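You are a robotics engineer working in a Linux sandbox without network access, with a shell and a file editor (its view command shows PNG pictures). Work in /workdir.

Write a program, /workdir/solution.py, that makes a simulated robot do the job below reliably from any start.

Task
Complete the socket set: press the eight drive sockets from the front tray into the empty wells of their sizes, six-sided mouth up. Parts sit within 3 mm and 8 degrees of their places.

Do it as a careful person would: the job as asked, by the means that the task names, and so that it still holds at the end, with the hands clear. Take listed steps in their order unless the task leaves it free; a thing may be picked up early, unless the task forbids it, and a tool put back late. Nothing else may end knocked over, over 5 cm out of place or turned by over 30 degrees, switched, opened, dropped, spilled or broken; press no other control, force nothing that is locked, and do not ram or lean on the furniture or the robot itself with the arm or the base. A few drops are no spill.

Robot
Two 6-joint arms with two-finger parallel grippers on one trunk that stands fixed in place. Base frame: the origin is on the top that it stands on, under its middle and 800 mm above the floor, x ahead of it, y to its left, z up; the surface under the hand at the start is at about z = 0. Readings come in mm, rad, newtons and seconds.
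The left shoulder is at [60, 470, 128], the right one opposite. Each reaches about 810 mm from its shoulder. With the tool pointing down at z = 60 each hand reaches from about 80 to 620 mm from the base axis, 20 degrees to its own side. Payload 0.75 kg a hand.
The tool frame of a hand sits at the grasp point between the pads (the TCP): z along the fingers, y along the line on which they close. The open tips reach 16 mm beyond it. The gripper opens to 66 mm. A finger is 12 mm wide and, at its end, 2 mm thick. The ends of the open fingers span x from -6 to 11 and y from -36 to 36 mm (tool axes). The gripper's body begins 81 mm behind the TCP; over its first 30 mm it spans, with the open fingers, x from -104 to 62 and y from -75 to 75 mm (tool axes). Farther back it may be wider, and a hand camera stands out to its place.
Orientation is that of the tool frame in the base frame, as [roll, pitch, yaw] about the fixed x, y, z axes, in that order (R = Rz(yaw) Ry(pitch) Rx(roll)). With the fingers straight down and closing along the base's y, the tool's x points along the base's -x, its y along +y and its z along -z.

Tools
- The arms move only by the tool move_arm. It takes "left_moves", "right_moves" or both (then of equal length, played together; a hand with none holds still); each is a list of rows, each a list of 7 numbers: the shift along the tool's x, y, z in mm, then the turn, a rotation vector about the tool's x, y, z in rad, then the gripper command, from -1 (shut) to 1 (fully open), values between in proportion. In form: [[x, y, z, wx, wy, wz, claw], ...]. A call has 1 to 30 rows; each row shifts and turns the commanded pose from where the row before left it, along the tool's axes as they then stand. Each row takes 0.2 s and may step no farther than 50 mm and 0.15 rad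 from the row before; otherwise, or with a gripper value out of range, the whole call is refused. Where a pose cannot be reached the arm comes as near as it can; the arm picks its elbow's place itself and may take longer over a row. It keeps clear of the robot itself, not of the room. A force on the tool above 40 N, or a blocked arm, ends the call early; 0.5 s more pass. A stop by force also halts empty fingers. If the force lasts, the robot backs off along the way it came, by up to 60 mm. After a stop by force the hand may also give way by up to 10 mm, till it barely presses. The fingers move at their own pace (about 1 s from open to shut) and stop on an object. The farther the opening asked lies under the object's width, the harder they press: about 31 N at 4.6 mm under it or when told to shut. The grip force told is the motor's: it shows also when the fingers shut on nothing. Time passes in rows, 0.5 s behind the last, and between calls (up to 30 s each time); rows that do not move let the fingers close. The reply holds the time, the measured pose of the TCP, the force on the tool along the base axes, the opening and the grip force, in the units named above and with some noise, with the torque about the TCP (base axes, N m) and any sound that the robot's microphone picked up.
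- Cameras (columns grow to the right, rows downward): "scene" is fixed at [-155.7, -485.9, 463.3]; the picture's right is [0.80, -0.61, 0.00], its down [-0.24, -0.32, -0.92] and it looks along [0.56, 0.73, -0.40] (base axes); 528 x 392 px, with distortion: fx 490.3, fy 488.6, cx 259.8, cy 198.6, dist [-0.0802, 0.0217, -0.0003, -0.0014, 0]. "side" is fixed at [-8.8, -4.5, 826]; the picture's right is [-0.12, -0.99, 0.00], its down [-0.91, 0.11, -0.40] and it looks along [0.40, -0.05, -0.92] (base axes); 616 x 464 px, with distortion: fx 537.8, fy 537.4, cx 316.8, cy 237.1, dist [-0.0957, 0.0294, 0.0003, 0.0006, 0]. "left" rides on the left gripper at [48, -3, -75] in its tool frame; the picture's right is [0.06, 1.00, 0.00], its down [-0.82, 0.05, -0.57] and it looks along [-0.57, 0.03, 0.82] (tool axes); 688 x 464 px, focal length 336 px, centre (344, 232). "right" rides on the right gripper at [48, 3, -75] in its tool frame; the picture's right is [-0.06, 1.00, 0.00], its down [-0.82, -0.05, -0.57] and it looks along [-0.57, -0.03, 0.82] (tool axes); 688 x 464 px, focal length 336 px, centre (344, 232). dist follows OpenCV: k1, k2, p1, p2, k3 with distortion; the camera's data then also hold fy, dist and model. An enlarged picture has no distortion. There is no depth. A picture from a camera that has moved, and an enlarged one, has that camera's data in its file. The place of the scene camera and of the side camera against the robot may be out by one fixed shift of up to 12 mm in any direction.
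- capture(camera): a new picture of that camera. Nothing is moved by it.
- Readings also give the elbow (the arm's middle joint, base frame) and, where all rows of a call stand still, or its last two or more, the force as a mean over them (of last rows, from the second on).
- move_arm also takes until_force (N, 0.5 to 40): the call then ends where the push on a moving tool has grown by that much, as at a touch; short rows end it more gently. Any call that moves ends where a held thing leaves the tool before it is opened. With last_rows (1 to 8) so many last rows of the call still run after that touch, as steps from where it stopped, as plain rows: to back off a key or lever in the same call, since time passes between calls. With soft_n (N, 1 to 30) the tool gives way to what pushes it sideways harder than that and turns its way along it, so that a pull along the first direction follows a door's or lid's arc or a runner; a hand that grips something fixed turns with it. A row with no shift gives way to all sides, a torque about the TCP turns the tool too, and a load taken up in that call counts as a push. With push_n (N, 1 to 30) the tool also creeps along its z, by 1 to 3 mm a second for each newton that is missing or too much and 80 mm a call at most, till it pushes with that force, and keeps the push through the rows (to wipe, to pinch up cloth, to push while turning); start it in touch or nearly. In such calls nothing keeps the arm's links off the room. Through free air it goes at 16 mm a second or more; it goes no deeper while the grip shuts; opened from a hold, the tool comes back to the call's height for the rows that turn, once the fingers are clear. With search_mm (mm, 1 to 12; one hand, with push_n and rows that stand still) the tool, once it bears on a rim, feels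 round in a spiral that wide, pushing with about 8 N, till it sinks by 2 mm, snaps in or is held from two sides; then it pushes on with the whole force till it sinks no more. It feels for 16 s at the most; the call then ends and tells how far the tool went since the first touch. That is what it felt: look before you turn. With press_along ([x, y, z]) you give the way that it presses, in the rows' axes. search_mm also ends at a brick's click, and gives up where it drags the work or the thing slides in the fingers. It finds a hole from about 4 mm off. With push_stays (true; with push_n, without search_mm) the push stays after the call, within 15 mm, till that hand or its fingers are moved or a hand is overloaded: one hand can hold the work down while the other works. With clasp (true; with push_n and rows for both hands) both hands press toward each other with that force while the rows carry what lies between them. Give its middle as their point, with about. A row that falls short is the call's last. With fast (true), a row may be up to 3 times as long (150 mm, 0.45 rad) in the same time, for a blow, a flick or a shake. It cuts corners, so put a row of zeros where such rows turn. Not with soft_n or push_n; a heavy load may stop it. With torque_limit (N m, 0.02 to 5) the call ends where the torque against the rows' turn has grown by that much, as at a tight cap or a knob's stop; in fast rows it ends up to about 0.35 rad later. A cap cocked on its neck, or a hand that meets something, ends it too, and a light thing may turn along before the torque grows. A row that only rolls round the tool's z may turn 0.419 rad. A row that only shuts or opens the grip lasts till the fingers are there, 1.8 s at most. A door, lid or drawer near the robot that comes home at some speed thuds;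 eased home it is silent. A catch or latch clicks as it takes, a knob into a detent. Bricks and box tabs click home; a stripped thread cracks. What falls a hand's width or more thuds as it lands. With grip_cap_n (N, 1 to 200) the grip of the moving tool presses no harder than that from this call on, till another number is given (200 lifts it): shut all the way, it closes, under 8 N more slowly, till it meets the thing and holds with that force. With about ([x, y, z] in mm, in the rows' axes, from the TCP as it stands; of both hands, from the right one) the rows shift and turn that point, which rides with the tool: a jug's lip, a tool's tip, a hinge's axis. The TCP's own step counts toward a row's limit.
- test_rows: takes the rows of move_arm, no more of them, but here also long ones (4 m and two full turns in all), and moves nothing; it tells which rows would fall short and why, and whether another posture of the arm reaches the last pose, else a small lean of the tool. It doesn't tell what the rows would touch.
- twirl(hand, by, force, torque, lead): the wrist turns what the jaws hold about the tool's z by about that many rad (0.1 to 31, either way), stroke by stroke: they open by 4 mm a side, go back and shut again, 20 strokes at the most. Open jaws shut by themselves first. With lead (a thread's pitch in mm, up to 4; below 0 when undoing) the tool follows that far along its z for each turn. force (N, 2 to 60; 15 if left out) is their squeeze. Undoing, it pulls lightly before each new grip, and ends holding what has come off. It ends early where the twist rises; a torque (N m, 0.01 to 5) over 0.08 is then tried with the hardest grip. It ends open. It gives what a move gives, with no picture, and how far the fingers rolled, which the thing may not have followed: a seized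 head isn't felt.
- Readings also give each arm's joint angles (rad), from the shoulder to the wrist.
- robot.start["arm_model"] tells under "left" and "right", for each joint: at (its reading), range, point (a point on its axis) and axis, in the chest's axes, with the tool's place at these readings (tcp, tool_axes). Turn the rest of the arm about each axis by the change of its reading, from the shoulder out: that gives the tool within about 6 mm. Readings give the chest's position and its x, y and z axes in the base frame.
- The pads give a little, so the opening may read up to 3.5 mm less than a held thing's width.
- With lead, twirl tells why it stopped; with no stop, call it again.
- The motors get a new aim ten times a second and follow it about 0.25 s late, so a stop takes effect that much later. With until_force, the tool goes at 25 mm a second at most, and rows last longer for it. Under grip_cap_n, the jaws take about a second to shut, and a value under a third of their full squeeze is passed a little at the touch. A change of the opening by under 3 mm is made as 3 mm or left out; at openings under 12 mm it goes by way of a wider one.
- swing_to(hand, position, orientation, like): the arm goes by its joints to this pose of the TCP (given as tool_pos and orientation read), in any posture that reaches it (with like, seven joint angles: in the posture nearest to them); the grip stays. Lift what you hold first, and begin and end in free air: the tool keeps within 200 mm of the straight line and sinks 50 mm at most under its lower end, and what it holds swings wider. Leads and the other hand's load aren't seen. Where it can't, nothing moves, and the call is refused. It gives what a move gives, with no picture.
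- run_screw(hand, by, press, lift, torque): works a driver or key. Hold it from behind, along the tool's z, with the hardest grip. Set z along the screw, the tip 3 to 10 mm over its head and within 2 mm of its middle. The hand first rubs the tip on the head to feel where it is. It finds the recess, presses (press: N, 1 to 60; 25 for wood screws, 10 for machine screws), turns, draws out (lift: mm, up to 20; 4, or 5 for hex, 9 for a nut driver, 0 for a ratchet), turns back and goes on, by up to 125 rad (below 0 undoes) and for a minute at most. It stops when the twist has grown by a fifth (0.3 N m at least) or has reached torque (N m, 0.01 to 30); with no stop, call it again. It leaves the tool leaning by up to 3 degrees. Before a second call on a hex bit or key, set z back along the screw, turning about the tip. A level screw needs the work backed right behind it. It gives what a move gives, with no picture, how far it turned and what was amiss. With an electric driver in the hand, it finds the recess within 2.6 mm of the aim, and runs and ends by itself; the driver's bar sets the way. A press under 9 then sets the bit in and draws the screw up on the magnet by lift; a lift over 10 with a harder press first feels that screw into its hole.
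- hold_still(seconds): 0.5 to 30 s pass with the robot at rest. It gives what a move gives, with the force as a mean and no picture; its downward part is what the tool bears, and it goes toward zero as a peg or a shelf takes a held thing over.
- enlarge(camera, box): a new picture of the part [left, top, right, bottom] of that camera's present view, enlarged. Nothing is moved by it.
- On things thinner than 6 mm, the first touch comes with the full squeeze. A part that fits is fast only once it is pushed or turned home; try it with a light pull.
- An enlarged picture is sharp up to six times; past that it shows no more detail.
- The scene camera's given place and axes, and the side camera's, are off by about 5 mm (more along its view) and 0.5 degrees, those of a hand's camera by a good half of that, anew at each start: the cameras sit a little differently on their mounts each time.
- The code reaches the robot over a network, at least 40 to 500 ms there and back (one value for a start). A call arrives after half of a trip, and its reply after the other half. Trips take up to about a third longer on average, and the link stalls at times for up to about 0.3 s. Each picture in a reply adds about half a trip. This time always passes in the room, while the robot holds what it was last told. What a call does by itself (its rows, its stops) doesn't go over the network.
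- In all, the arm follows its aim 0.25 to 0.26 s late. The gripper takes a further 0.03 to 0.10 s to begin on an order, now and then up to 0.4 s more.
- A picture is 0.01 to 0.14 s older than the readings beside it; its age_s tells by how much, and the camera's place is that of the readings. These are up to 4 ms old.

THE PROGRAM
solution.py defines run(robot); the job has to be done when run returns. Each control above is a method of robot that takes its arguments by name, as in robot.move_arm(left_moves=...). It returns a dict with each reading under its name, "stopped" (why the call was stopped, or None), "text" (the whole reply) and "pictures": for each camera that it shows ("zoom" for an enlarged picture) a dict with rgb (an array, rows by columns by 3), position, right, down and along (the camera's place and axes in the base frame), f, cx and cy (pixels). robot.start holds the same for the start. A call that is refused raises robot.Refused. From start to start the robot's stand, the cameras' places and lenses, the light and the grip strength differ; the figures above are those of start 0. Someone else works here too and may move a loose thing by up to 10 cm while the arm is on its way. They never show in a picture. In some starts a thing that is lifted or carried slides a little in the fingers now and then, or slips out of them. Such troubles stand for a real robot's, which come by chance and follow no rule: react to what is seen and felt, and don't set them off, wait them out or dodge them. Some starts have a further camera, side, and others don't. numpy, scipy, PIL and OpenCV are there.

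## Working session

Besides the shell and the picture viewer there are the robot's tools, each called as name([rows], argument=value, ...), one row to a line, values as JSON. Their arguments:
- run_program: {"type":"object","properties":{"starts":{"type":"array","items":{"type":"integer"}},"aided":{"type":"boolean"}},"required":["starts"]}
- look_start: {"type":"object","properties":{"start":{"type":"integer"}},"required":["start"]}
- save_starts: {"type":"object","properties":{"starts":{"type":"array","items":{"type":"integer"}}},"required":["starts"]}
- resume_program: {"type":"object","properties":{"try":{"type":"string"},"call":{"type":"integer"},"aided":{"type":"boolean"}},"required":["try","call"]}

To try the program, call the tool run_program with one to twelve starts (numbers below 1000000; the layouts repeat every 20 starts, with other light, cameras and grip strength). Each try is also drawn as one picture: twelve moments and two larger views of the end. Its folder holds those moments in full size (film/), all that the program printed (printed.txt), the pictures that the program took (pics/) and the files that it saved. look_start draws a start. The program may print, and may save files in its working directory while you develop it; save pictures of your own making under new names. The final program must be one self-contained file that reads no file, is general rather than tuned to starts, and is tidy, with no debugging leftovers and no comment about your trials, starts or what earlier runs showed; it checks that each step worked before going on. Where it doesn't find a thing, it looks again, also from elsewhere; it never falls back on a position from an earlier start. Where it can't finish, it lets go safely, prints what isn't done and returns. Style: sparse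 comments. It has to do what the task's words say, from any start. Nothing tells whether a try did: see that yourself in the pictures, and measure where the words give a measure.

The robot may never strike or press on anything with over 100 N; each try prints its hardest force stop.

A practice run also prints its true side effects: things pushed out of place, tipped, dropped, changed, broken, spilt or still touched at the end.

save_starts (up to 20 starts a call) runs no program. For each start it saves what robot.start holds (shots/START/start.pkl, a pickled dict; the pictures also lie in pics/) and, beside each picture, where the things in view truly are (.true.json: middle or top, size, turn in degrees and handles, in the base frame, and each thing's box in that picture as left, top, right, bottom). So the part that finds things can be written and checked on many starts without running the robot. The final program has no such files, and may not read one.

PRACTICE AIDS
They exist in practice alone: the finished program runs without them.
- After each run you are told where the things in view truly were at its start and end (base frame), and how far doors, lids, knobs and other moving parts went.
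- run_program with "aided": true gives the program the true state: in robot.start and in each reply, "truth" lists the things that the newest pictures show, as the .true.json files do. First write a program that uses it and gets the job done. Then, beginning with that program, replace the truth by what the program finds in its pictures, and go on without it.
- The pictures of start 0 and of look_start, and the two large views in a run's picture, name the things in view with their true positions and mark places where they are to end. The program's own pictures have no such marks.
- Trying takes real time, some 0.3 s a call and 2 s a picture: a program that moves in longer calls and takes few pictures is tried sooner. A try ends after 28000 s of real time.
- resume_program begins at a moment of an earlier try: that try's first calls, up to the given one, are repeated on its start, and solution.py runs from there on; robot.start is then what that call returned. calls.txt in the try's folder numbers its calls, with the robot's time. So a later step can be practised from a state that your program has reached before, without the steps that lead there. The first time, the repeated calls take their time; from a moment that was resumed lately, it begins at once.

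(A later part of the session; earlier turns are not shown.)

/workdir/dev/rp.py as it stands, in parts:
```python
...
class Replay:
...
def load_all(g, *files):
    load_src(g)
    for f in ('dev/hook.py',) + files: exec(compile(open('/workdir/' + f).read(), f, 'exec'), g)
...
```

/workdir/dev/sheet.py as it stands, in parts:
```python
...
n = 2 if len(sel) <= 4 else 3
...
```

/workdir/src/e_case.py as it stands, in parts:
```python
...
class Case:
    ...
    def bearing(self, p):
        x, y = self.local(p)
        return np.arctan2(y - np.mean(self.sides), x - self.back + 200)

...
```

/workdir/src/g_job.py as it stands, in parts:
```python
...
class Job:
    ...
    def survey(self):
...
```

```bash
cd /workdir && cat src/g_job.py; cat dev/hook.py dev/full.py dev/mk.sh dev/rp.py
```

```text
# ---------------------------------------------------------------- the job

COUNT = 8
CLEAR = 90.0        # level at which the TCP passes over everything, also with a socket in the fingers
TILT = 0.09         # a socket that leans a little slips off the edge of a well's mouth into it


class Job:
    def __init__(self, robot):
        self.robot = robot
        self.arms = [Arm(robot, 'left'), Arm(robot, 'right')]
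        self.map = Map(self.arms)
        self.case, self.hold = None, None
        self.wells, self.sockets = [], []

    def rise(self, arm):
        p, R = arm.pose()
        return at_level(p, max(p[2], CLEAR)), R

    def park(self, arm):
        arm.travel(self.rise(arm), (np.array([290.0, 340.0 * arm.sign, 220.0]), attitude()))
        arm.parked = True

    def engage(self, arm):
        """Only one arm is over the case at a time."""
        for other in self.arms:
            if other is not arm and not other.parked:
                self.park(other)
        arm.parked = False

    # ------------------------------------------------------------ looking

    def survey(self):
        spots = [(260, 50, 170), (240, 110, 150), (230, 210, 150), (320, 210, 150), (410, 210, 150), (480, 170, 140),
                 (420, 70, 130), (330, 50, 140)]
        for arm in self.arms:
            self.engage(arm)
            views = []
            for k, (x, y, z) in enumerate(spots):
                arm.travel((np.array([x, y * arm.sign, z], float), attitude()))
                views.append(arm.picture())
                self.map.explore(views[-1], doubt=(14, 8, 6)[k] if k < 3 else 4)
            arm.true_lens = camera_on_fingers(views, arm.lens, arm.lens_axes)
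            TRACE('lens', arm.true_lens, arm.lens)
        self.case = Case(self.map.marks)
        for mark in self.case.seated:
            mark.level, mark.spread = TOP, 0.05
        self.map.adjust(4)
        TRACE('case', len(self.case.seated), self.case.ahead, self.case.sides, self.case.back, self.case.front)

    def find_wells(self):
        gaps = self.case.gaps()
        for arm in self.arms[::-1]:
            self.engage(arm)
            mine = [g for g in gaps if min(self.arms, key=lambda a: norm(g[0] - a.chain.points[1])) is arm]
            for gap in sorted(mine, key=lambda g: -abs(self.case.bearing(g[0]))):
                views = []
                for swing in (0.7, -0.7):
                    arm.travel(arm.stance(gap[0], np.array([15.0, 0, 70]), swing))
                    views.append(arm.picture(gap[0], 2.0))
                    self.map.track(views[-1])
                well = Well(views, gap, self.case.seated)
                TRACE('well', well.at(0).round(2), 'scores %.2f %.2f' % (well.mouth_score, well.floor_score), 'd %.1f depth %.1f gap %.1f' % (2 * well.radius, well.depth, gap[1]))
                if well.score > 0.42:
                    self.wells.append(well)

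    def scan_tray(self):
        """Finds anew the sockets that stand loose."""
        case = self.case
        for mark in self.map.marks:
            mark.present &= case.inset(mark.p) < 12
        for arm in sorted(self.arms, key=lambda a: a.parked):
            self.engage(arm)
            arm.grip = 1.0
            for x, y, z in ((-10, 130, 110), (25, 70, 120), (-10, 10, 110)):
                spot = case.place(case.front + x, np.mean(case.sides) + y * arm.sign, z)
                arm.travel(self.rise(arm), (spot, attitude()))
                self.map.explore(arm.picture(), doubt=3)
        self.sockets = [Socket(m) for m in self.map.marks if m.present and len(m.seen) >= 2 and case.inset(m.p) > 20
                        and case.local(m.p)[0] < case.back - 130 and FLOOR + 22 < m.p[2] < FLOOR + 33]
        self.assign()

    def assign(self):
        """A socket goes by its width and its length: its rim ends level with the others."""
        wells = [w for w in self.wells if not w.filled]
        cost = np.array([[(2 * w.radius + 1 - 2 * s.radius) ** 2 + 1.5 * min((w.depth - s.length) ** 2, 4) for w in wells]
                         for s in self.sockets]).reshape(len(self.sockets), len(wells))
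        for i, j in zip(*linear_sum_assignment(np.minimum(cost, 20))):
            if cost[i, j] < 12:
                self.sockets[i].well = wells[j]
            TRACE('socket', self.sockets[i].top, '%.1f %.1f' % (2 * self.sockets[i].radius, self.sockets[i].length), len(self.sockets[i].mark.seen), wells[j].at(0), 'cost %.1f' % cost[i, j])

    # ------------------------------------------------------------ handling

    def plan(self, *places):
        """The arm that reaches all the places with the least lean, and that lean."""
        for lean in np.arange(0, 1.0, 0.03):
            for arm in sorted(self.arms, key=lambda a: norm(places[-1] - a.chain.points[1])):
                attitudes = [attitude(arm.heading(p), lean) for p in places]
                if all(arm.chain.stretch(p - R @ [2, 0, 5], R) < STRETCH for p, R in zip(places, attitudes)):
                    return arm, lean
        return None, np.inf

    def pick(self, arm, socket, lean):
        self.engage(arm)
        mark, depth = socket.mark, 0.38 * socket.length
        R = attitude(arm.heading(socket.top), lean)
        axis = R.T @ -UP
        top = np.array([3.0, 0, TIP - depth / 2]) - axis * depth / 2
        arm.grip = 2 * (2 * socket.radius + 14) / OPEN - 1
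        arm.travel(self.rise(arm), arm.above(top, socket.top, R, 36))
        if mark not in self.map.track(arm.picture()):
            raise Trouble('%s is not where it was' % socket)
        socket.top = mark.p
        arm.slide(top, socket.top + 8 * UP, 9)
        if not arm.slide(top, socket.top, 3, feel=4):
            raise Trouble('the fingers did not get down beside %s' % socket)
        arm.fingers(0)
        mark.present = False
        hold = Hold(arm, socket, top, axis)
        if abs(arm.width - 2 * socket.radius) > 3.5 or not (hold.calibrate() or hold.measure()):
            arm.fingers(2 * socket.radius + 14)
            raise Trouble('%s was not grasped well' % socket)
        self.hold = hold

    def let_go(self):
        arm = self.hold.arm
        arm.fingers(max(2 * self.hold.socket.radius, arm.width) + 6)
        arm.play([], rest=2)
        self.hold = None

    def carry(self, goal, R):
        arm = self.hold.arm
        arm.travel(self.rise(arm), arm.above(self.hold.foot, goal, R, 64 - goal[2]))

    def insert(self):
        """Lowers the held socket into its well as far as the fingers can follow. Tells whether it went in."""
        hold = self.hold
        arm, well = hold.arm, hold.socket.well
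        out, heading = self.case.outward(well.at(0)), arm.heading(well.at(0))
        along = heading + (np.arctan2(out[1], out[0]) - heading) % np.pi - np.pi / 2
        axis = None
        for attempt in range(6):
            if axis is None or norm(axis - hold.axis) > 0.06:
                axis = hold.axis
                attitudes = [turn(TILT * np.cross(out, UP)) @ hold.upright(yaw) for yaw in (along, heading)] + [hold.upright(heading)]
                R = next((R for R in attitudes if arm.reaches(well.at(DECK) - R @ hold.foot, R)), None)
                if R is None:
                    return False
                self.carry(well.at(DECK), R)
            aim = 0.6 * out + (attempt > 1) * 1.6 * turn([0, 0, 2.1 * attempt]) @ out
            arm.slide(hold.foot, well.at(48) + aim, 5)
            if not hold.measure() or hold.top[2] > TIP - 3:
                return False
            shown = self.map.track(arm.picture())
            TRACE('   shown', len(shown), 'fix', arm.fix[:3], TRUTH(well.at(0)), arm.place_of((hold.top + hold.foot) / 2))
            arm.slide(hold.foot, well.at(TOP + 3) + aim, 4)
            arm.slide(hold.foot, well.at(DECK + 6) + aim, 3.5, feel=3)
            for k in range(4):
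                arm.slide(hold.foot, well.at(DECK - 5.5) + aim, 1.5, feel=2 + 0.4 * k, steer=0.4)
                TRACE('    at', (arm.place_of(hold.foot) - well.at(0)).round(1), arm.force[2], arm.rub)
                if arm.place_of(hold.foot)[2] < DECK - 4 or k == 3:
                    break
                arm.stir(hold.foot, 1.5 + 0.5 * k, 0.8 + 0.2 * k)
            seen = hold.measure()
            foot = arm.place_of(hold.foot) - well.at(DECK)
            TRACE('  TRY', attempt, 'foot', foot.round(1), 'tip z %.1f' % arm.place_of(np.array([3, 0, TIP]))[2], 'tilt %.1f' % np.degrees(hold.tilt()), TRUTH(well.at(0)), 'call', len(self.robot.log))
            if seen and foot[2] < -3.3 and norm(foot[:2]) < 3.5 and hold.tilt() < 0.22:
                return True
            arm.slide(hold.foot, well.at(58), 12, steer=0.3)
        return False

    def seat(self, arm, socket):
        """Presses a socket home with both fingertips on its rim, and checks it."""
        well = socket.well
        lean = np.arccos(-arm.pose()[1][2, 2])
        tips = np.array([4 + 5 * min(lean / 0.15, 1), 0, TIP])
        arm.slide(tips, at_level(arm.place_of(tips), TOP + 20), 24, steer=0)
        for force in (8, 20, 32):
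            arm.fingers(2 * socket.radius - 5)
            arm.slide(tips, well.at(TOP + 4), 6, feel=5)
            arm.slide(tips, well.at(TOP - 5), 3, feel=force, steer=0.3)
            level = arm.place_of(tips)[2]
            arm.slide(tips, at_level(arm.place_of(tips), TOP + 22), 26, steer=0)
            view = arm.picture(well.at(TOP), 2.0)
            self.map.track(view)
            rim = trace_rim(view, well.at(TOP), socket.radius + 0.1, reach=2.2)
            TRACE('  SEAT level %.1f' % level, rim and (rim.centre - well.at(TOP), 'mid %.2f %.2f oval %.3f cover %.2f' % (rim.mid, socket.mark.mid, rim.oval, rim.cover)), TRUTH(well.at(0)))
            if rim and level < TOP + 1.5 and norm(rim.centre - well.at(TOP)) < 2 and abs(rim.outer - socket.radius) < 0.7:
                well.filled = True
                return
        raise Trouble('%s did not go home' % socket)

    def free_spot(self):
        """A place on the tray's floor that is far from the loose sockets and near the middle."""
        case = self.case
        spots = [case.place(case.front + 60, np.mean(case.sides) + y, FLOOR) for y in np.arange(-140, 141, 5.0)]
        others = [s for s in self.sockets if s.mark.present]
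        return max(spots, key=lambda p: min([norm((p - s.top)[:2]) - s.radius for s in others] + [35]) - 0.02 * norm(p - spots[28]))

    def put_down(self):
        """Stands the held socket in the tray."""
        hold, spot = self.hold, self.free_spot()
        arm = hold.arm
        self.carry(spot, hold.upright(arm.heading(spot)))
        hold.measure()
        arm.slide(hold.foot, spot + 12 * UP, 9)
        arm.slide(hold.foot, spot - 6 * UP, 2, feel=2.5)
        self.let_go()
        arm.fingers(arm.width + 8)
        arm.slide(hold.top, arm.place_of(hold.top) + 30 * UP, 30, steer=0)

    def fit(self, socket):
        arm, lean = self.plan(socket.top, socket.well.at(52))
        direct = lean < 0.45
        if not direct:
            arm, lean = self.plan(socket.top, self.free_spot() + 30 * UP)
        TRACE('PICK', socket, arm.side, 'lean %.0f' % np.degrees(lean), socket.top, 'call', len(self.robot.log))
        self.pick(arm, socket, lean)
        if not (direct and self.insert()):
            self.put_down()
            raise Trouble('%s was put back for a new grasp' % socket)
        self.let_go()
        self.seat(arm, socket)

    def recover(self):
        if self.hold and self.hold.arm.width > self.hold.socket.radius:
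            self.put_down()
        self.hold = None

    def work(self):
        self.survey()
        self.find_wells()
        KEEP(self, 'wells')
        self.fill()

    def fill(self):
        self.scan_tray()
        for _ in range(3 * COUNT):
            todo = [s for s in self.sockets if s.well and not s.well.filled and s.well.tries < 4]
            if not todo:
                break
            socket = min(todo, key=lambda s: (s.well.tries, self.plan(s.top, s.well.at(52))[0].parked))
            socket.well.tries += 1
            try:
                self.fit(socket)
            except Trouble as trouble:
                print(trouble)
                self.recover()
                self.scan_tray()
        for arm in self.arms:
            self.park(arm)
        print('filled', sum(w.filled for w in self.wells), 'of', len(self.wells))




# ---- development harness
import pickle, time, traceback, os
np.set_printoptions(suppress=True, linewidth=200, precision=2)
class Rec:
    def __init__(s, robot):
        s._r, s.start, s.Refused, s.log = robot, robot.start, robot.Refused, []
    def __getattr__(s, name):
        f = getattr(s._r, name)
        def call(**kw):
            rep = f(**kw); s.log.append((name, kw, rep)); return rep
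        return call
    def save(s):
        pickle.dump((s.start, s.log), open('log.pkl', 'wb'))
class _P(pickle.Pickler):
    def persistent_id(s, o):
        if isinstance(o, Rec): return 'robot'
        if isinstance(o, type) and globals().get(o.__name__) is o and o.__name__ != 'Rotation': return 'class:' + o.__name__
        if isinstance(o, np.ndarray) and o.ndim >= 2 and o.shape[0] > 300 and o.shape[1] > 300: return 'image'
def keep(job, name):
    _P(open(name + '.job', 'wb')).dump(job); print('kept', name, 'at call', len(job.robot.log))
def restore(robot, path):
    class U(pickle.Unpickler):
        def persistent_load(s, k):
            return robot if k == 'robot' else None if k == 'image' else globals()[k[6:]]
    return U(open(path, 'rb')).load()
def truth(robot, near):
    for n, k, rep in reversed(robot.log):
        if rep.get('truth'):
            ts = [t for t in rep['truth'] if 'socket' in t['name']]
            if not ts: return None
            t = min(ts, key=lambda t: norm(np.array(t['centre'])[:2] - near[:2]))
            return {k: v for k, v in t.items() if k not in ('box', 'name')}

VERBOSE = [True]
def TRACE(*a):
    if VERBOSE[0]: print(*a)

ROBOT = [None]
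def TRUTH(p):
    t = truth(ROBOT[0], p) if ROBOT[0] else None
    return t and (t['centre'], t['tilt'], t['size'][0])
def KEEP(job, name): keep(job, name)
def run(robot):
    robot = ROBOT[0] = Rec(robot)
    try:
        Job(robot).work()
    finally:
        robot.save()
        print('.\n' * 400)
cat src/*.py dev/hook.py "$@" > solution.py
import pickle, glob, time, sys
import numpy as np
np.set_printoptions(suppress=True, linewidth=160, precision=2)
def load_src(g):
    for f in sorted(glob.glob('/workdir/src/*.py')):
        exec(compile(open(f).read(), f, 'exec'), g)
class Replay:
    class Refused(Exception): pass
        s.start, s.log = pickle.load(open(path + '/log.pkl', 'rb')); s.i = 0
    def __getattr__(s, name):
        def call(**kw):
            n, k, rep = s.log[s.i]; s.i += 1
            assert n == name, (n, name, s.i)
            return rep
        return call
def load_all(g, *files):
    load_src(g)
    for f in ('dev/hook.py',) + files: exec(compile(open('/workdir/' + f).read(), f, 'exec'), g)
def pics_of(path):
    s, log = pickle.load(open(path + '/log.pkl', 'rb'))
    return [list(r['pictures'].values())[0] for n, k, r in log if r.get('pictures')]
```

```bash
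cd /workdir && cat runs/022_start1/printed.txt | grep -v '^\.$' | head -80; echo ------; cat runs/022_start2/printed.txt | grep -v '^\.$' | head -60; cat dev/sheet.py; ls shots | head -30; ls runs/022_start2
```

```text
lens [ 43.48  -2.8  -74.98] [ 48.29  -3.14 -74.95]
lens [ 54.32   3.32 -81.06] [ 47.02   2.1  -75.72]
case 31 [ 1.   -0.01] [np.float64(-269.7156139990516), np.float64(171.27826282012566)] 467.6964457712146 213.23343929964918
well [ 372.22 -267.78    0.  ] scores 0.16 0.23 d 23.4 depth 26.9 gap 24.2
well [ 466.62 -206.87    0.  ] scores 0.56 0.78 d 16.7 depth 26.6 gap 25.1
well [ 464.65 -111.46    0.  ] scores 0.53 0.77 d 21.6 depth 29.4 gap 31.3
well [227.5  169.01   0.  ] scores 0.65 0.64 d 9.5 depth 24.3 gap 16.5
well [437.65 166.7    0.  ] scores 0.61 0.76 d 14.6 depth 26.8 gap 25.7
well [462.58 123.92   0.  ] scores 0.59 0.80 d 18.8 depth 27.6 gap 27.7
well [460.84  45.63   0.  ] scores 0.53 0.48 d 24.6 depth 30.3 gap 33.6
kept wells at call 63
socket [261.04  56.29  38.16] 28.0 30.6 2 [459.49  45.25   0.  ] cost 5.8
socket [278.68  13.42  33.85] 13.9 26.2 4 [438.07 165.73   0.  ] cost 3.3
socket [ 259.89 -115.03   38.96] 24.6 31.4 3 [ 460.71 -106.96    0.  ] cost 9.5
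socket [259.81 -29.45  38.88] 22.3 31.3 4 [461.93 123.24   0.  ] cost 12.1
socket [ 260.46 -200.96   35.04] 17.7 27.4 2 [ 464.18 -202.03    0.  ] cost 1.1
socket [ 270.75 -166.49   33.2 ] 11.5 25.6 2 [227.93 168.35   0.  ] cost 3.6
PICK the socket of 25 x 31 mm right lean 0 [ 259.89 -115.03   38.96] call 76
      z 62.5 off [ 0.4 -1.5] rub 1.5 [-0.9 -0.9  1.1] [ -4.   5.   3.  11.  -4. -10.]
      z 53.5 off [ 0.3 -1.7] rub 1.4 [-0.3 -1.5  1.3] [ -4.   5.   4.  14.  -9. -10.]
      z 46.9 off [ 1.2 -0.2] rub 1.4 [-0.3  0.4  0.8] [ -4.   6.   3.  18.  -4. -10.]
      z 43.1 off [-0.5 -0.8] rub 1.4 [-1.3 -2.6  1.8] [-4.  5.  2. 15. -7. -6.]
      z 40.4 off [ 0.  -0.1] rub 1.4 [-0.2 -1.6  1.4] [-4.  6.  2. 15. -6. -6.]
      z 39.4 off [0.4 0.5] rub 1.4 [-1.   0.3  1.6] [-4.  8.  3. 15. -4. -6.]
   calibrate [ 3.45 -0.    4.59] [ 2.65 -0.8   4.6 ] (array([ 2.49, -0.78,  4.6 ]), np.float64(12.434093942262228), np.float64(12.292151470058185), np.float64(0.6770833333333334), np.float64(0.0038751358282191647))
      z 57.4 off [-0.5 -0.1] rub 1.2 [-4.6 -3.  -0.9] [-4.  2.  0.  2. -9. -8.]
      z 50.6 off [ 0.4 -1.1] rub 0.9 [-4.8 -5.4 -1.8] [ -3.  -3.   4.   4. -13.  -7.]
      z 48.8 off [ 0.5 -0.8] rub 0.7 [-5.2 -5.  -1.1] [ -4.  -2.   4.   8. -14.  -7.]
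   held [ 2.49 -0.78  4.3 ] 0.1 score 0.69 unswung 0.69 24.1
   shown 9 fix [0.13 0.14 0.01] ([459.0, -109.0, 64.0], 6, 27.0) [ 460.73 -108.65   64.51]
      z 45.8 off [1.3 1.5] rub 0.5 [-3.7 -3.2 -1.4] [-4. -1.  5.  4. -8. -6.]
      z 41.2 off [1.1 0.7] rub 0.4 [-4.5 -3.5 -0.5] [-3. -2.  5.  6. -5. -6.]
      z 38.2 off [0.3 0.2] rub 0.4 [-3.3 -2.  -0.8] [ -4.  -3.   9.   6. -10.  -6.]
      z 36.8 off [0.7 0.6] rub 0.4 [-3.1 -1.2  0.2] [-3.  1.  9.  5. -8. -6.]
      z 31.1 off [-0.5 -1.1] rub 0.4 [-3.6 -3.3 -0.7] [ -3.  -2.   7.   7. -11.  -6.]
      z 30.9 off [-0.1 -0.8] rub 0.4 [-1.3 -0.8  0.2] [ -3.   0.   7.   7. -12.  -6.]
      z 30.8 off [ 0.1 -0.3] rub 0.4 [-1.4 -0.2  0.3] [ -3.   3.   7.   7. -11.  -6.]
      z 30.8 off [ 0.1 -0.3] rub 0.4 [-5.1 -3.8  4.1] [ -3.   6.   7.   8. -13.  -6.]
    at [ 0.7 -0.3 30.8] 4.1 0.3592710040000001
      z 27.4 off [-0.7  0.2] rub 0.4 [-1.7 -0.8  5. ] [ -1.   0.  11.  -1. -17.  -1.]
    at [-0.1  0.1 27.4] 5.0 0.3592710040000001
    at [ 0.   0.8 27.1] 4.6 0.3592710040000001
      z 27.1 off [-0.4  0.6] rub 0.4 [-3.5 -2.   5.9] [ -2.   1.  14.  -2. -19.   1.]
    at [ 0.2  0.6 27.1] 5.9 0.3592710040000001
   held [ 2.49 -0.78  4.3 ] 0.1 score 0.52 unswung 0.52 24.1

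Traceback (most recent call last):
  File "solution.py", line 1234, in run
    Job(robot).work()
    ~~~~~~~~~~~~~~~^^
  File "solution.py", line 1166, in work
    self.fill()
    ~~~~~~~~~^^
  File "solution.py", line 1177, in fill
    self.fit(socket)
    ~~~~~~~~^^^^^^^^
  File "solution.py", line 1151, in fit
    if not (direct and self.insert()):
                       ~~~~~~~~~~~^^
  File "solution.py", line 1098, in insert
    TRACE('  TRY', attempt, 'foot', foot.round(1), 'tip z %.1f' % arm.place_of(np.array([3, 0, TIP]))[2], 'tilt %.1f' % np.degrees(hold.tilt()), TRUTH(well.at(0)), 'call', len(self.robot.log))
                                                                                                                                   ^^^^^^^^^
AttributeError: 'Hold' object has no attribute 'tilt'
------
lens [ 55.86  -0.95 -79.78] [ 48.12  -2.52 -74.42]
lens [ 49.54   3.73 -73.04] [ 48.07   1.69 -75.65]
case 33 [1.   0.01] [np.float64(-217.52208984788922), np.float64(222.89745257443033)] 458.65600397740684 207.7690718279483
well [ 271.1 -212.5    0. ] scores 0.64 0.58 d 12.1 depth 24.2 gap 18.3
well [ 365.61 -205.76    0.  ] scores 0.24 0.24 d 23.8 depth 24.5 gap 23.8
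well [ 455.96 -144.83    0.  ] scores 0.57 0.71 d 16.7 depth 26.7 gap 24.5
well [451.61 -50.62   0.  ] scores 0.55 0.56 d 21.4 depth 29.6 gap 31.0
well [231.23 225.07   0.  ] scores 0.64 0.47 d 9.9 depth 25.5 gap 16.0
well [440.95 226.24   0.  ] scores 0.57 0.69 d 14.7 depth 27.0 gap 25.0
well [464.52 106.41   0.  ] scores 0.47 0.65 d 24.8 depth 30.0 gap 32.5
kept wells at call 63
socket [285.61  71.05  32.92] 14.7 25.3 3 [ 270.27 -213.78    0.  ] cost 4.0
socket [267.5   27.57  37.94] 22.9 30.3 2 [451.65 -50.7    0.  ] cost 0.9
socket [ 254.4  -146.07   34.76] 18.0 27.2 2 [ 456.15 -144.86    0.  ] cost 0.4
socket [ 264.17 -111.64   32.99] 11.7 25.4 2 [231.65 225.24   0.  ] cost 0.7
socket [253.   -60.52  38.52] 24.7 30.9 2 [464.41 106.64   0.  ] cost 2.4
socket [270.24 -17.85  35.48] 14.0 27.9 2 [441.29 226.39   0.  ] cost 4.1
PICK the socket of 15 x 25 mm right lean 5 [285.61  71.05  32.92] call 76
the socket of 15 x 25 mm is not where it was
socket [ 254.5  -145.94   35.03] 17.9 27.4 2 [ 456.09 -144.89    0.  ] cost 0.8
socket [ 264.29 -111.63   33.29] 11.6 25.7 2 [231.6  225.35   0.  ] cost 0.6
socket [252.99  24.95  37.29] 22.6 29.7 2 [451.62 -50.82   0.  ] cost 0.0
socket [253.89 -60.63  37.38] 24.9 29.8 2 [464.33 106.73   0.  ] cost 0.9
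socket [271.21 -17.66  34.44] 14.1 26.8 2 [441.19 226.46   0.  ] cost 2.4
socket [285.57  71.04  33.03] 14.6 25.4 3 [ 270.42 -213.74    0.  ] cost 4.3
PICK the socket of 12 x 26 mm left lean 14 [ 264.29 -111.63   33.29] call 91
the socket of 12 x 26 mm is not where it was
socket [285.64  71.17  33.06] 14.6 25.5 3 [ 270.56 -213.8     0.  ] cost 4.3
socket [267.36  27.79  38.35] 22.9 30.8 2 [451.67 -51.08   0.  ] cost 2.0
socket [ 254.93 -146.22   34.71] 18.0 27.1 2 [ 456.1  -145.08    0.  ] cost 0.3
socket [ 264.64 -111.82   33.16] 11.7 25.6 2 [231.63 225.41   0.  ] cost 0.6
socket [253.74 -60.78  38.47] 24.7 30.9 2 [464.28 106.85   0.  ] cost 2.2
socket [270.87 -18.11  35.68] 14.1 28.1 2 [441.13 226.53   0.  ] cost 4.4
PICK the socket of 23 x 31 mm right lean 3 [267.36  27.79  38.35] call 106
the socket of 23 x 31 mm is not where it was
socket [ 254.73 -145.82   34.95] 17.9 27.4 2 [ 456.08 -144.69    0.  ] cost 0.7
socket [ 264.49 -111.42   33.3 ] 11.7 25.7 2 [231.56 225.49   0.  ] cost 0.7
socket [252.91  25.17  37.79] 22.5 30.2 2 [451.59 -50.66   0.  ] cost 0.5
socket [253.96 -60.34  37.63] 24.8 30.0 2 [464.29 106.89   0.  ] cost 0.9
socket [271.22 -17.39  34.79] 14.1 27.2 2 [441.11 226.6    0.  ] cost 2.5
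socket [285.38  71.26  33.21] 14.6 25.6 3 [ 270.51 -213.56    0.  ] cost 4.9
PICK the socket of 25 x 30 mm left lean 0 [253.96 -60.34  37.63] call 121
the socket of 25 x 30 mm is not where it was
socket [269.06 114.98  38.2 ] 28.8 30.6 2 [ 461.7  -153.48    0.  ] cost 128.3
socket [288.14  72.21  33.39] 14.5 25.8 3 [ 275.77 -218.34    0.  ] cost 5.4
socket [269.82  28.47  39.13] 23.0 31.5 2 [459.08 -59.92   0.  ] cost 5.7
socket [ 271.79 -116.57   33.41] 11.6 25.8 2 [233.07 227.15   0.  ] cost 0.6
socket [262.39 -65.54  37.76] 24.7 30.2 2 [468.   109.28   0.  ] cost 1.1
socket [280.44 -23.19  34.91] 14.1 27.3 2 [443.82 229.57   0.  ] cost 2.7
PICK the socket of 14 x 27 mm left lean 0 [280.44 -23.19  34.91] call 136
the socket of 14 x 27 mm is not where it was
socket [269.05 115.    38.24] 28.8 30.6 2 [ 461.73 -153.52    0.  ] cost 128.0
socket [288.06  72.25  33.51] 14.6 25.9 3 [ 275.9  -218.36    0.  ] cost 6.4
socket [270.31  28.48  38.47] 23.0 30.9 2 [459.11 -60.     0.  ] cost 2.6
socket [ 272.12 -116.65   33.11] 11.6 25.5 2 [233.11 227.14   0.  ] cost 0.5
socket [262.49 -65.46  37.92] 24.8 30.3 2 [467.93 109.3    0.  ] cost 1.2
socket [280.61 -23.08  35.01] 14.0 27.4 2 [443.75 229.53   0.  ] cost 3.0
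PICK the socket of 15 x 26 mm right lean 7 [288.06  72.25  33.51] call 152
the socket of 15 x 26 mm is not where it was
socket [ 272.03 -116.59   33.33] 11.7 25.7 2 [233.13 227.15   0.  ] cost 0.7
import sys, cv2, numpy as np
from rp import pics_of
ims = [p['rgb'] for p in pics_of('runs/' + sys.argv[1])]
print(len(ims))
sel = [ims[int(k)] for k in sys.argv[2:]]
n = 2 if len(sel) <= 4 else 3
w = 1032 // n; h = int(w * 464 / 688)
sel = [cv2.resize(i, (w, h), interpolation=cv2.INTER_AREA) for i in sel]
while len(sel) % n: sel.append(sel[0] * 0)
cv2.imwrite('v/a.png', np.vstack([np.hstack(sel[i:i+n]) for i in range(0, len(sel), n)])[..., ::-1])
0
1
10
11
12
13
14
15
16
17
18
19
2
3
4
5
6
7
8
9
calls.txt
film
film.png
log.pkl
pics
printed.txt
solution.py
wells.job
```

View /workdir/start0/pics/000_side.png

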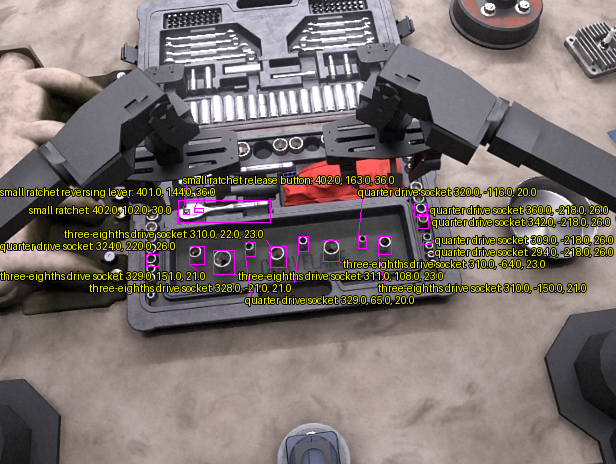

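```bash
cd /workdir && cat > dev/w1.py <<'EOF'
import sys
from rp import *
g = globals(); load_all(g)
robot = Replay('runs/' + sys.argv[1])
job = Job(robot)
om = match_marks
def mm(fresh, known, doubt):
    r = om(fresh, known, doubt)
    print('view', len(job.map.views), 'fresh', len(fresh), 'known', len(known), 'matched', len(r), 'shift', np.mean([o.p - n.p for n, o in r], axis=0) if r else None)
    m = [n for n, o in r]
    print('    unmatched', [(tuple(np.round(f.p).astype(int).tolist()), round(float(2*f.outer), 1)) for f in fresh if f not in m])
    print('    matched', [(tuple(np.round(n.p[:2]).astype(int).tolist()), tuple(np.round(o.p[:2]).astype(int).tolist()), round(float(2*n.outer), 1), round(float(2*o.outer), 1)) for n, o in r])
    return r
g['match_marks'] = mm
job.survey()
for m in sorted(job.map.marks, key=lambda m: job.case.bearing(m.p)):
    print(m.p.round(1), '%.1f' % (2*m.outer), ''.join(v.arm.side[0] for v, _ in m.seen), m in job.case.seated)
EOF
python dev/w1.py 022_start2 | cut -c1-700; python dev/sheet.py 022_start2 0 1 2 3 4 5 6 7 8
```

```text
view 1 fresh 15 known 0 matched 0 shift None
    unmatched [((266, 107, 37), 27.5), ((277, -58, 37), 24.7), ((271, 25, 37), 22.1), ((279, 147, 37), 18.9), ((344, 217, 37), 19.5), ((270, 214, 37), 15.1), ((287, 215, 37), 16.1), ((290, -15, 37), 14.0), ((285, 67, 37), 13.8), ((255, 213, 37), 13.7), ((323, 217, 37), 17.9), ((240, 212, 37), 12.8), ((289, -104, 37), 11.9), ((305, 217, 37), 17.2), ((403, 10, 37), 10.9)]
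    matched []
view 2 fresh 11 known 15 matched 10 shift [-0.67 -5.2  -0.  ]
    unmatched [((214, 216, 37), 10.3)]
    matched [((267, 113), (266, 108), 27.5, 27.6), ((279, -52), (278, -57), 24.8, 24.7), ((273, 31), (271, 26), 22.3, 22.2), ((279, 154), (279, 149), 19.0, 19.0), ((270, 220), (270, 215), 15.3, 15.2), ((287, 221), (287, 217), 16.3, 16.2), ((285, 74), (285, 68), 13.9, 13.8), ((255, 219), (254, 214), 13.9, 13.7), ((241, 218), (240, 213), 12.8, 12.8), ((292, -8), (291, -14), 14.0, 14.0)]
view 3 fresh 15 known 16 matched 12 shift [-0.46 -1.15 -0.08]
    unmatched [((385, 222, 37), 12.5), ((367, 276, 37), 11.0), ((263, 278, 37), 10.4)]
    matched [((273, 22), (272, 23), 23.5, 22.8), ((272, 109), (271, 108), 29.1, 28.5), ((288, 153), (288, 151), 19.9, 19.9), ((359, 220), (358, 219), 20.3, 20.2), ((288, 69), (290, 66), 14.7, 14.5), ((266, 220), (265, 219), 14.3, 14.3), ((300, 221), (299, 220), 17.0, 16.8), ((282, 221), (282, 219), 16.0, 15.7), ((337, 222), (337, 220), 18.9, 18.6), ((251, 220), (250, 219), 13.2, 13.2), ((319, 222), (318, 221), 17.9, 17.8), ((223, 220), (223, 219), 10.8, 10.7)]
view 4 fresh 15 known 19 matched 8 shift [ 0.16  0.85 -0.67]
    unmatched [((470, 130, 37), 24.4), ((470, 156, 37), 22.6), ((470, 204, 37), 18.9), ((466, 222, 37), 17.0), ((426, 222, 37), 14.3), ((406, 222, 37), 13.3), ((476, 278, 37), 11.4)]
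    matched [((359, 221), (359, 222), 20.2, 20.4), ((299, 222), (299, 223), 16.8, 16.9), ((337, 223), (337, 224), 18.9, 18.9), ((281, 222), (281, 223), 15.9, 15.9), ((318, 223), (318, 224), 17.8, 18.0), ((289, 68), (290, 68), 14.5, 14.7), ((386, 223), (385, 224), 12.4, 12.5), ((288, 153), (288, 154), 19.6, 20.1)]
view 5 fresh 8 known 26 matched 6 shift [-0.48  0.96  0.03]
    unmatched [((471, 73, 37), 29.8), ((379, 279, 37), 10.0)]
    matched [((471, 158), (471, 159), 22.2, 22.4), ((472, 205), (471, 206), 18.4, 18.8), ((467, 223), (467, 224), 16.6, 16.9), ((428, 223), (427, 224), 13.7, 14.3), ((387, 224), (387, 225), 11.9, 12.4), ((408, 224), (407, 225), 12.6, 13.2)]
view 6 fresh 5 known 28 matched 5 shift [-0.26  0.51  0.08]
    unmatched []
    matched [((472, 72), (472, 73), 29.3, 29.8), ((472, 132), (472, 133), 23.7, 24.4), ((473, 158), (473, 158), 21.8, 22.4), ((474, 205), (473, 206), 18.1, 18.7), ((469, 224), (469, 224), 16.3, 16.8)]
view 7 fresh 8 known 28 matched 6 shift [0.37 0.62 0.16]
    unmatched [((478, -98, 37), 21.2), ((477, -74, 37), 22.5)]
    matched [((471, 74), (471, 75), 29.2, 29.3), ((468, 224), (469, 225), 16.5, 16.7), ((472, 206), (473, 206), 18.3, 18.6), ((408, 225), (409, 225), 12.6, 12.9), ((428, 224), (428, 225), 13.7, 14.0), ((388, 225), (388, 226), 11.9, 12.4)]
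view 8 fresh 10 known 30 matched 8 shift [ 0.81  0.35 -0.69]
    unmatched [((473, 7, 37), 25.9), ((474, -20, 37), 24.8)]
    matched [((471, 74), (472, 74), 29.6, 29.4), ((471, 133), (472, 133), 24.2, 24.0), ((291, 154), (292, 155), 19.5, 20.0), ((361, 224), (362, 224), 20.3, 20.3), ((340, 225), (340, 225), 18.5, 19.0), ((293, 69), (293, 70), 14.0, 14.7), ((388, 225), (389, 225), 12.3, 12.2), ((411, 5), (411, 4), 9.9, 11.2)]
lens [ 55.86  -0.95 -79.78] [ 48.12  -2.52 -74.42]
view 9 fresh 13 known 32 matched 6 shift [17.19  4.23  0.11]
    unmatched [((257, -146, 37), 18.4), ((292, -214, 37), 16.4), ((259, -216, 37), 13.7), ((244, -216, 37), 12.5), ((229, -217, 37), 11.9), ((214, -217, 37), 10.7), ((387, 0, 37), 10.4)]
    matched [((249, 109), (267, 114), 28.5, 28.7), ((254, -61), (270, -58), 25.2, 25.5), ((251, 24), (268, 28), 22.9, 23.1), ((270, -18), (287, -15), 14.3, 14.6), ((267, 65), (286, 71), 14.3, 14.6), ((265, -111), (281, -107), 11.9, 12.3)]
view 10 fresh 11 known 32 matched 1 shift [ 2.67  0.82 -0.  ]
    unmatched [((252, -65, 37), 25.0), ((249, 18, 37), 22.5), ((263, 56, 37), 14.0), ((267, -24, 37), 14.1), ((259, -219, 37), 13.7), ((244, -219, 37), 12.5), ((263, -116, 37), 11.7), ((229, -220, 37), 11.9), ((214, -220, 37), 10.7), ((350, -215, 37), 20.8)]
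    matched [((255, -150), (258, -149), 18.1, 18.4)]
view 11 fresh 13 known 42 matched 9 shift [ 0.35 -0.97 -0.02]
    unmatched [((326, -216, 37), 18.8), ((307, -216, 37), 17.6), ((289, -216, 37), 16.2), ((388, -215, 37), 12.6)]
    matched [((254, -62), (254, -63), 25.4, 25.4), ((254, -149), (254, -149), 18.1, 18.5), ((269, -23), (270, -21), 14.3, 14.3), ((256, -217), (256, -219), 13.5, 13.9), ((240, -217), (241, -219), 12.4, 12.7), ((263, -116), (263, -114), 12.0, 11.9), ((225, -217), (225, -220), 11.8, 12.0), ((347, -215), (348, -218), 20.3, 21.0), ((210, -217), (210, -220), 10.6, 10.8)]
view 12 fresh 11 known 46 matched 5 shift [-0.93  0.24  0.17]
    unmatched [((456, -120, 37), 20.4), ((456, -163, 37), 18.0), ((457, -183, 37), 16.8), ((453, -203, 37), 15.6), ((431, -210, 37), 14.5), ((409, -210, 37), 13.2)]
    matched [((326, -212), (325, -211), 18.3, 18.6), ((347, -211), (345, -211), 19.7, 20.1), ((307, -212), (306, -212), 17.3, 17.4), ((288, -212), (288, -212), 15.8, 16.0), ((387, -211), (385, -210), 12.3, 12.5)]
view 13 fresh 9 known 52 matched 6 shift [0.16 0.6  0.15]
    unmatched [((454, -79, 37), 22.0), ((451, -26, 37), 24.1), ((455, -102, 37), 20.9)]
    matched [((456, -167), (456, -166), 17.4, 18.0), ((456, -187), (456, -186), 16.3, 16.7), ((453, -207), (453, -206), 15.2, 15.5), ((430, -213), (430, -212), 13.9, 14.5), ((408, -213), (409, -213), 12.7, 13.2), ((386, -214), (386, -213), 11.8, 12.3)]
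view 14 fresh 7 known 55 matched 7 shift [-0.24 -0.22  0.07]
    unmatched []
    matched [((457, -77), (456, -77), 22.0, 22.1), ((457, -100), (457, -100), 20.8, 21.0), ((458, -165), (458, -165), 17.3, 17.8), ((458, -122), (458, -122), 19.7, 20.4), ((458, -185), (458, -185), 16.1, 16.6), ((454, -22), (453, -23), 24.3, 24.2), ((454, -206), (454, -205), 15.0, 15.4)]
view 15 fresh 10 known 55 matched 9 shift [0.45 0.14 0.24]
    unmatched [((450, 69, 37), 28.7)]
    matched [((455, -78), (455, -78), 21.8, 22.0), ((455, -101), (456, -101), 20.8, 20.8), ((456, -123), (457, -123), 19.7, 20.0), ((452, -24), (452, -24), 24.1, 24.3), ((453, -206), (453, -206), 15.3, 15.2), ((430, -213), (430, -212), 14.2, 14.2), ((386, -213), (386, -213), 12.1, 12.3), ((408, -213), (408, -213), 12.9, 12.9), ((456, -186), (457, -186), 16.5, 16.4)]
view 16 fresh 9 known 56 matched 7 shift [ 0.96 -0.4   0.22]
    unmatched [((450, 3, 37), 25.8), ((389, -3, 37), 9.4)]
    matched [((450, -24), (452, -24), 24.5, 24.2), ((454, -101), (455, -101), 21.2, 20.9), ((346, -214), (346, -214), 20.0, 20.1), ((453, -78), (455, -78), 22.3, 22.0), ((455, -122), (456, -123), 20.2, 19.8), ((325, -214), (325, -214), 18.5, 18.4), ((386, -213), (386, -213), 12.6, 12.1)]
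lens [ 49.54   3.73 -73.04] [ 48.07   1.69 -75.65]
case 33 [1.   0.01] [np.float64(-217.52208984694866), np.float64(222.89745250238417)] 458.6560040278263 207.76907142609716
[ 210.2 -213.2   38. ] 10.5 rr True
[ 225.2 -213.1   38. ] 11.7 rr True
[ 240.1 -212.9   38. ] 12.4 rr True
[254.1 -59.2  37.6] 25.3 rr False
[ 255.2 -144.8   34.6] 18.3 rrr False
[ 255.1 -212.7   38. ] 13.5 rr True
[ 265.1 -110.4   32.8] 12.1 rr False
[ 288.  -212.3   38. ] 15.8 rr True
[269.7 -57.3  38.3] 25.4 ll False
[ 306.  -212.1   38. ] 17.3 rr True
[ 325.  -211.8   38. ] 18.2 rrr True
[ 345.9 -211.6   38. ] 19.9 rrrr True
[ 385.8 -211.1   38. ] 12.4 rrrrr True
[271.5 -16.3  34.6] 14.5 rr False
[ 407.7 -210.8   38. ] 12.7 rrr True
[ 429.5 -210.4   38. ] 14.0 rrr True
[ 452.3 -204.1   38. ] 15.2 rrrr True
[ 456.  -184.2   38. ] 16.4 rrrr True
[ 455.7 -164.2   38. ] 17.5 rrr True
[286.5 -13.9  35.7] 14.6 ll False
[ 455.9 -121.    38. ] 20.0 rrrr True
[454.6 -99.3  38. ] 20.9 rrrr True
[471.5 -97.1  37. ] 21.3 l False
[454.3 -76.2  38. ] 22.0 rrrr True
[471.1 -73.7  37. ] 22.6 l False
[451.4 -22.1  38. ] 24.3 rrrr True
[468.3 -18.7  37. ] 25.1 l False
[390.8  -1.6  37. ] 9.5 r False
[409.    4.9  31.6] 10.6 ll False
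[452.2   5.2  37. ] 26.0 r False
[467.9   8.6  37. ] 26.2 l False
[464.5  75.9  38. ] 29.5 llll True
[449.9  72.2  37. ] 29.1 r False
[464.6 135.3  38. ] 24.3 lll True
[465.  160.7  38. ] 22.3 lll True
[465.8 208.1  37.9] 18.5 llll False
[461.3 226.3  38. ] 16.6 llll True
[472.7 283.1  37. ] 11.4 l False
[421.2 226.3  38. ] 13.7 lll True
[401.4 226.8  38. ] 12.6 lll True
[381. 227.  38.] 12.0 lllll True
[354.3 225.7  38. ] 20.2 llll True
[372.4 282.1  37. ] 10.0 l False
[285.8  71.6  33.3] 14.6 lllll False
[267.7  28.5  38.5] 23.1 lll False
[363.3 281.8  37. ] 11.1 l False
[332.6 226.9  38. ] 18.8 llll True
[313.7 227.3  38. ] 17.9 lll True
[269.6  65.1  37. ] 14.3 r False
[284.1 157.4  34.9] 19.9 lllll False
[294.8 226.5  38. ] 16.9 llll True
[277.3 226.1  38. ] 15.9 llll True
[267.  114.1  38. ] 28.7 lll False
[260.8 225.8  38. ] 14.4 lll True
[258.2 283.9  37. ] 10.5 l False
[245.8 225.5  38. ] 13.3 lll True
[217.9 225.   38. ] 10.8 ll True
[253.3  26.7  37. ] 23.0 r False
104
```

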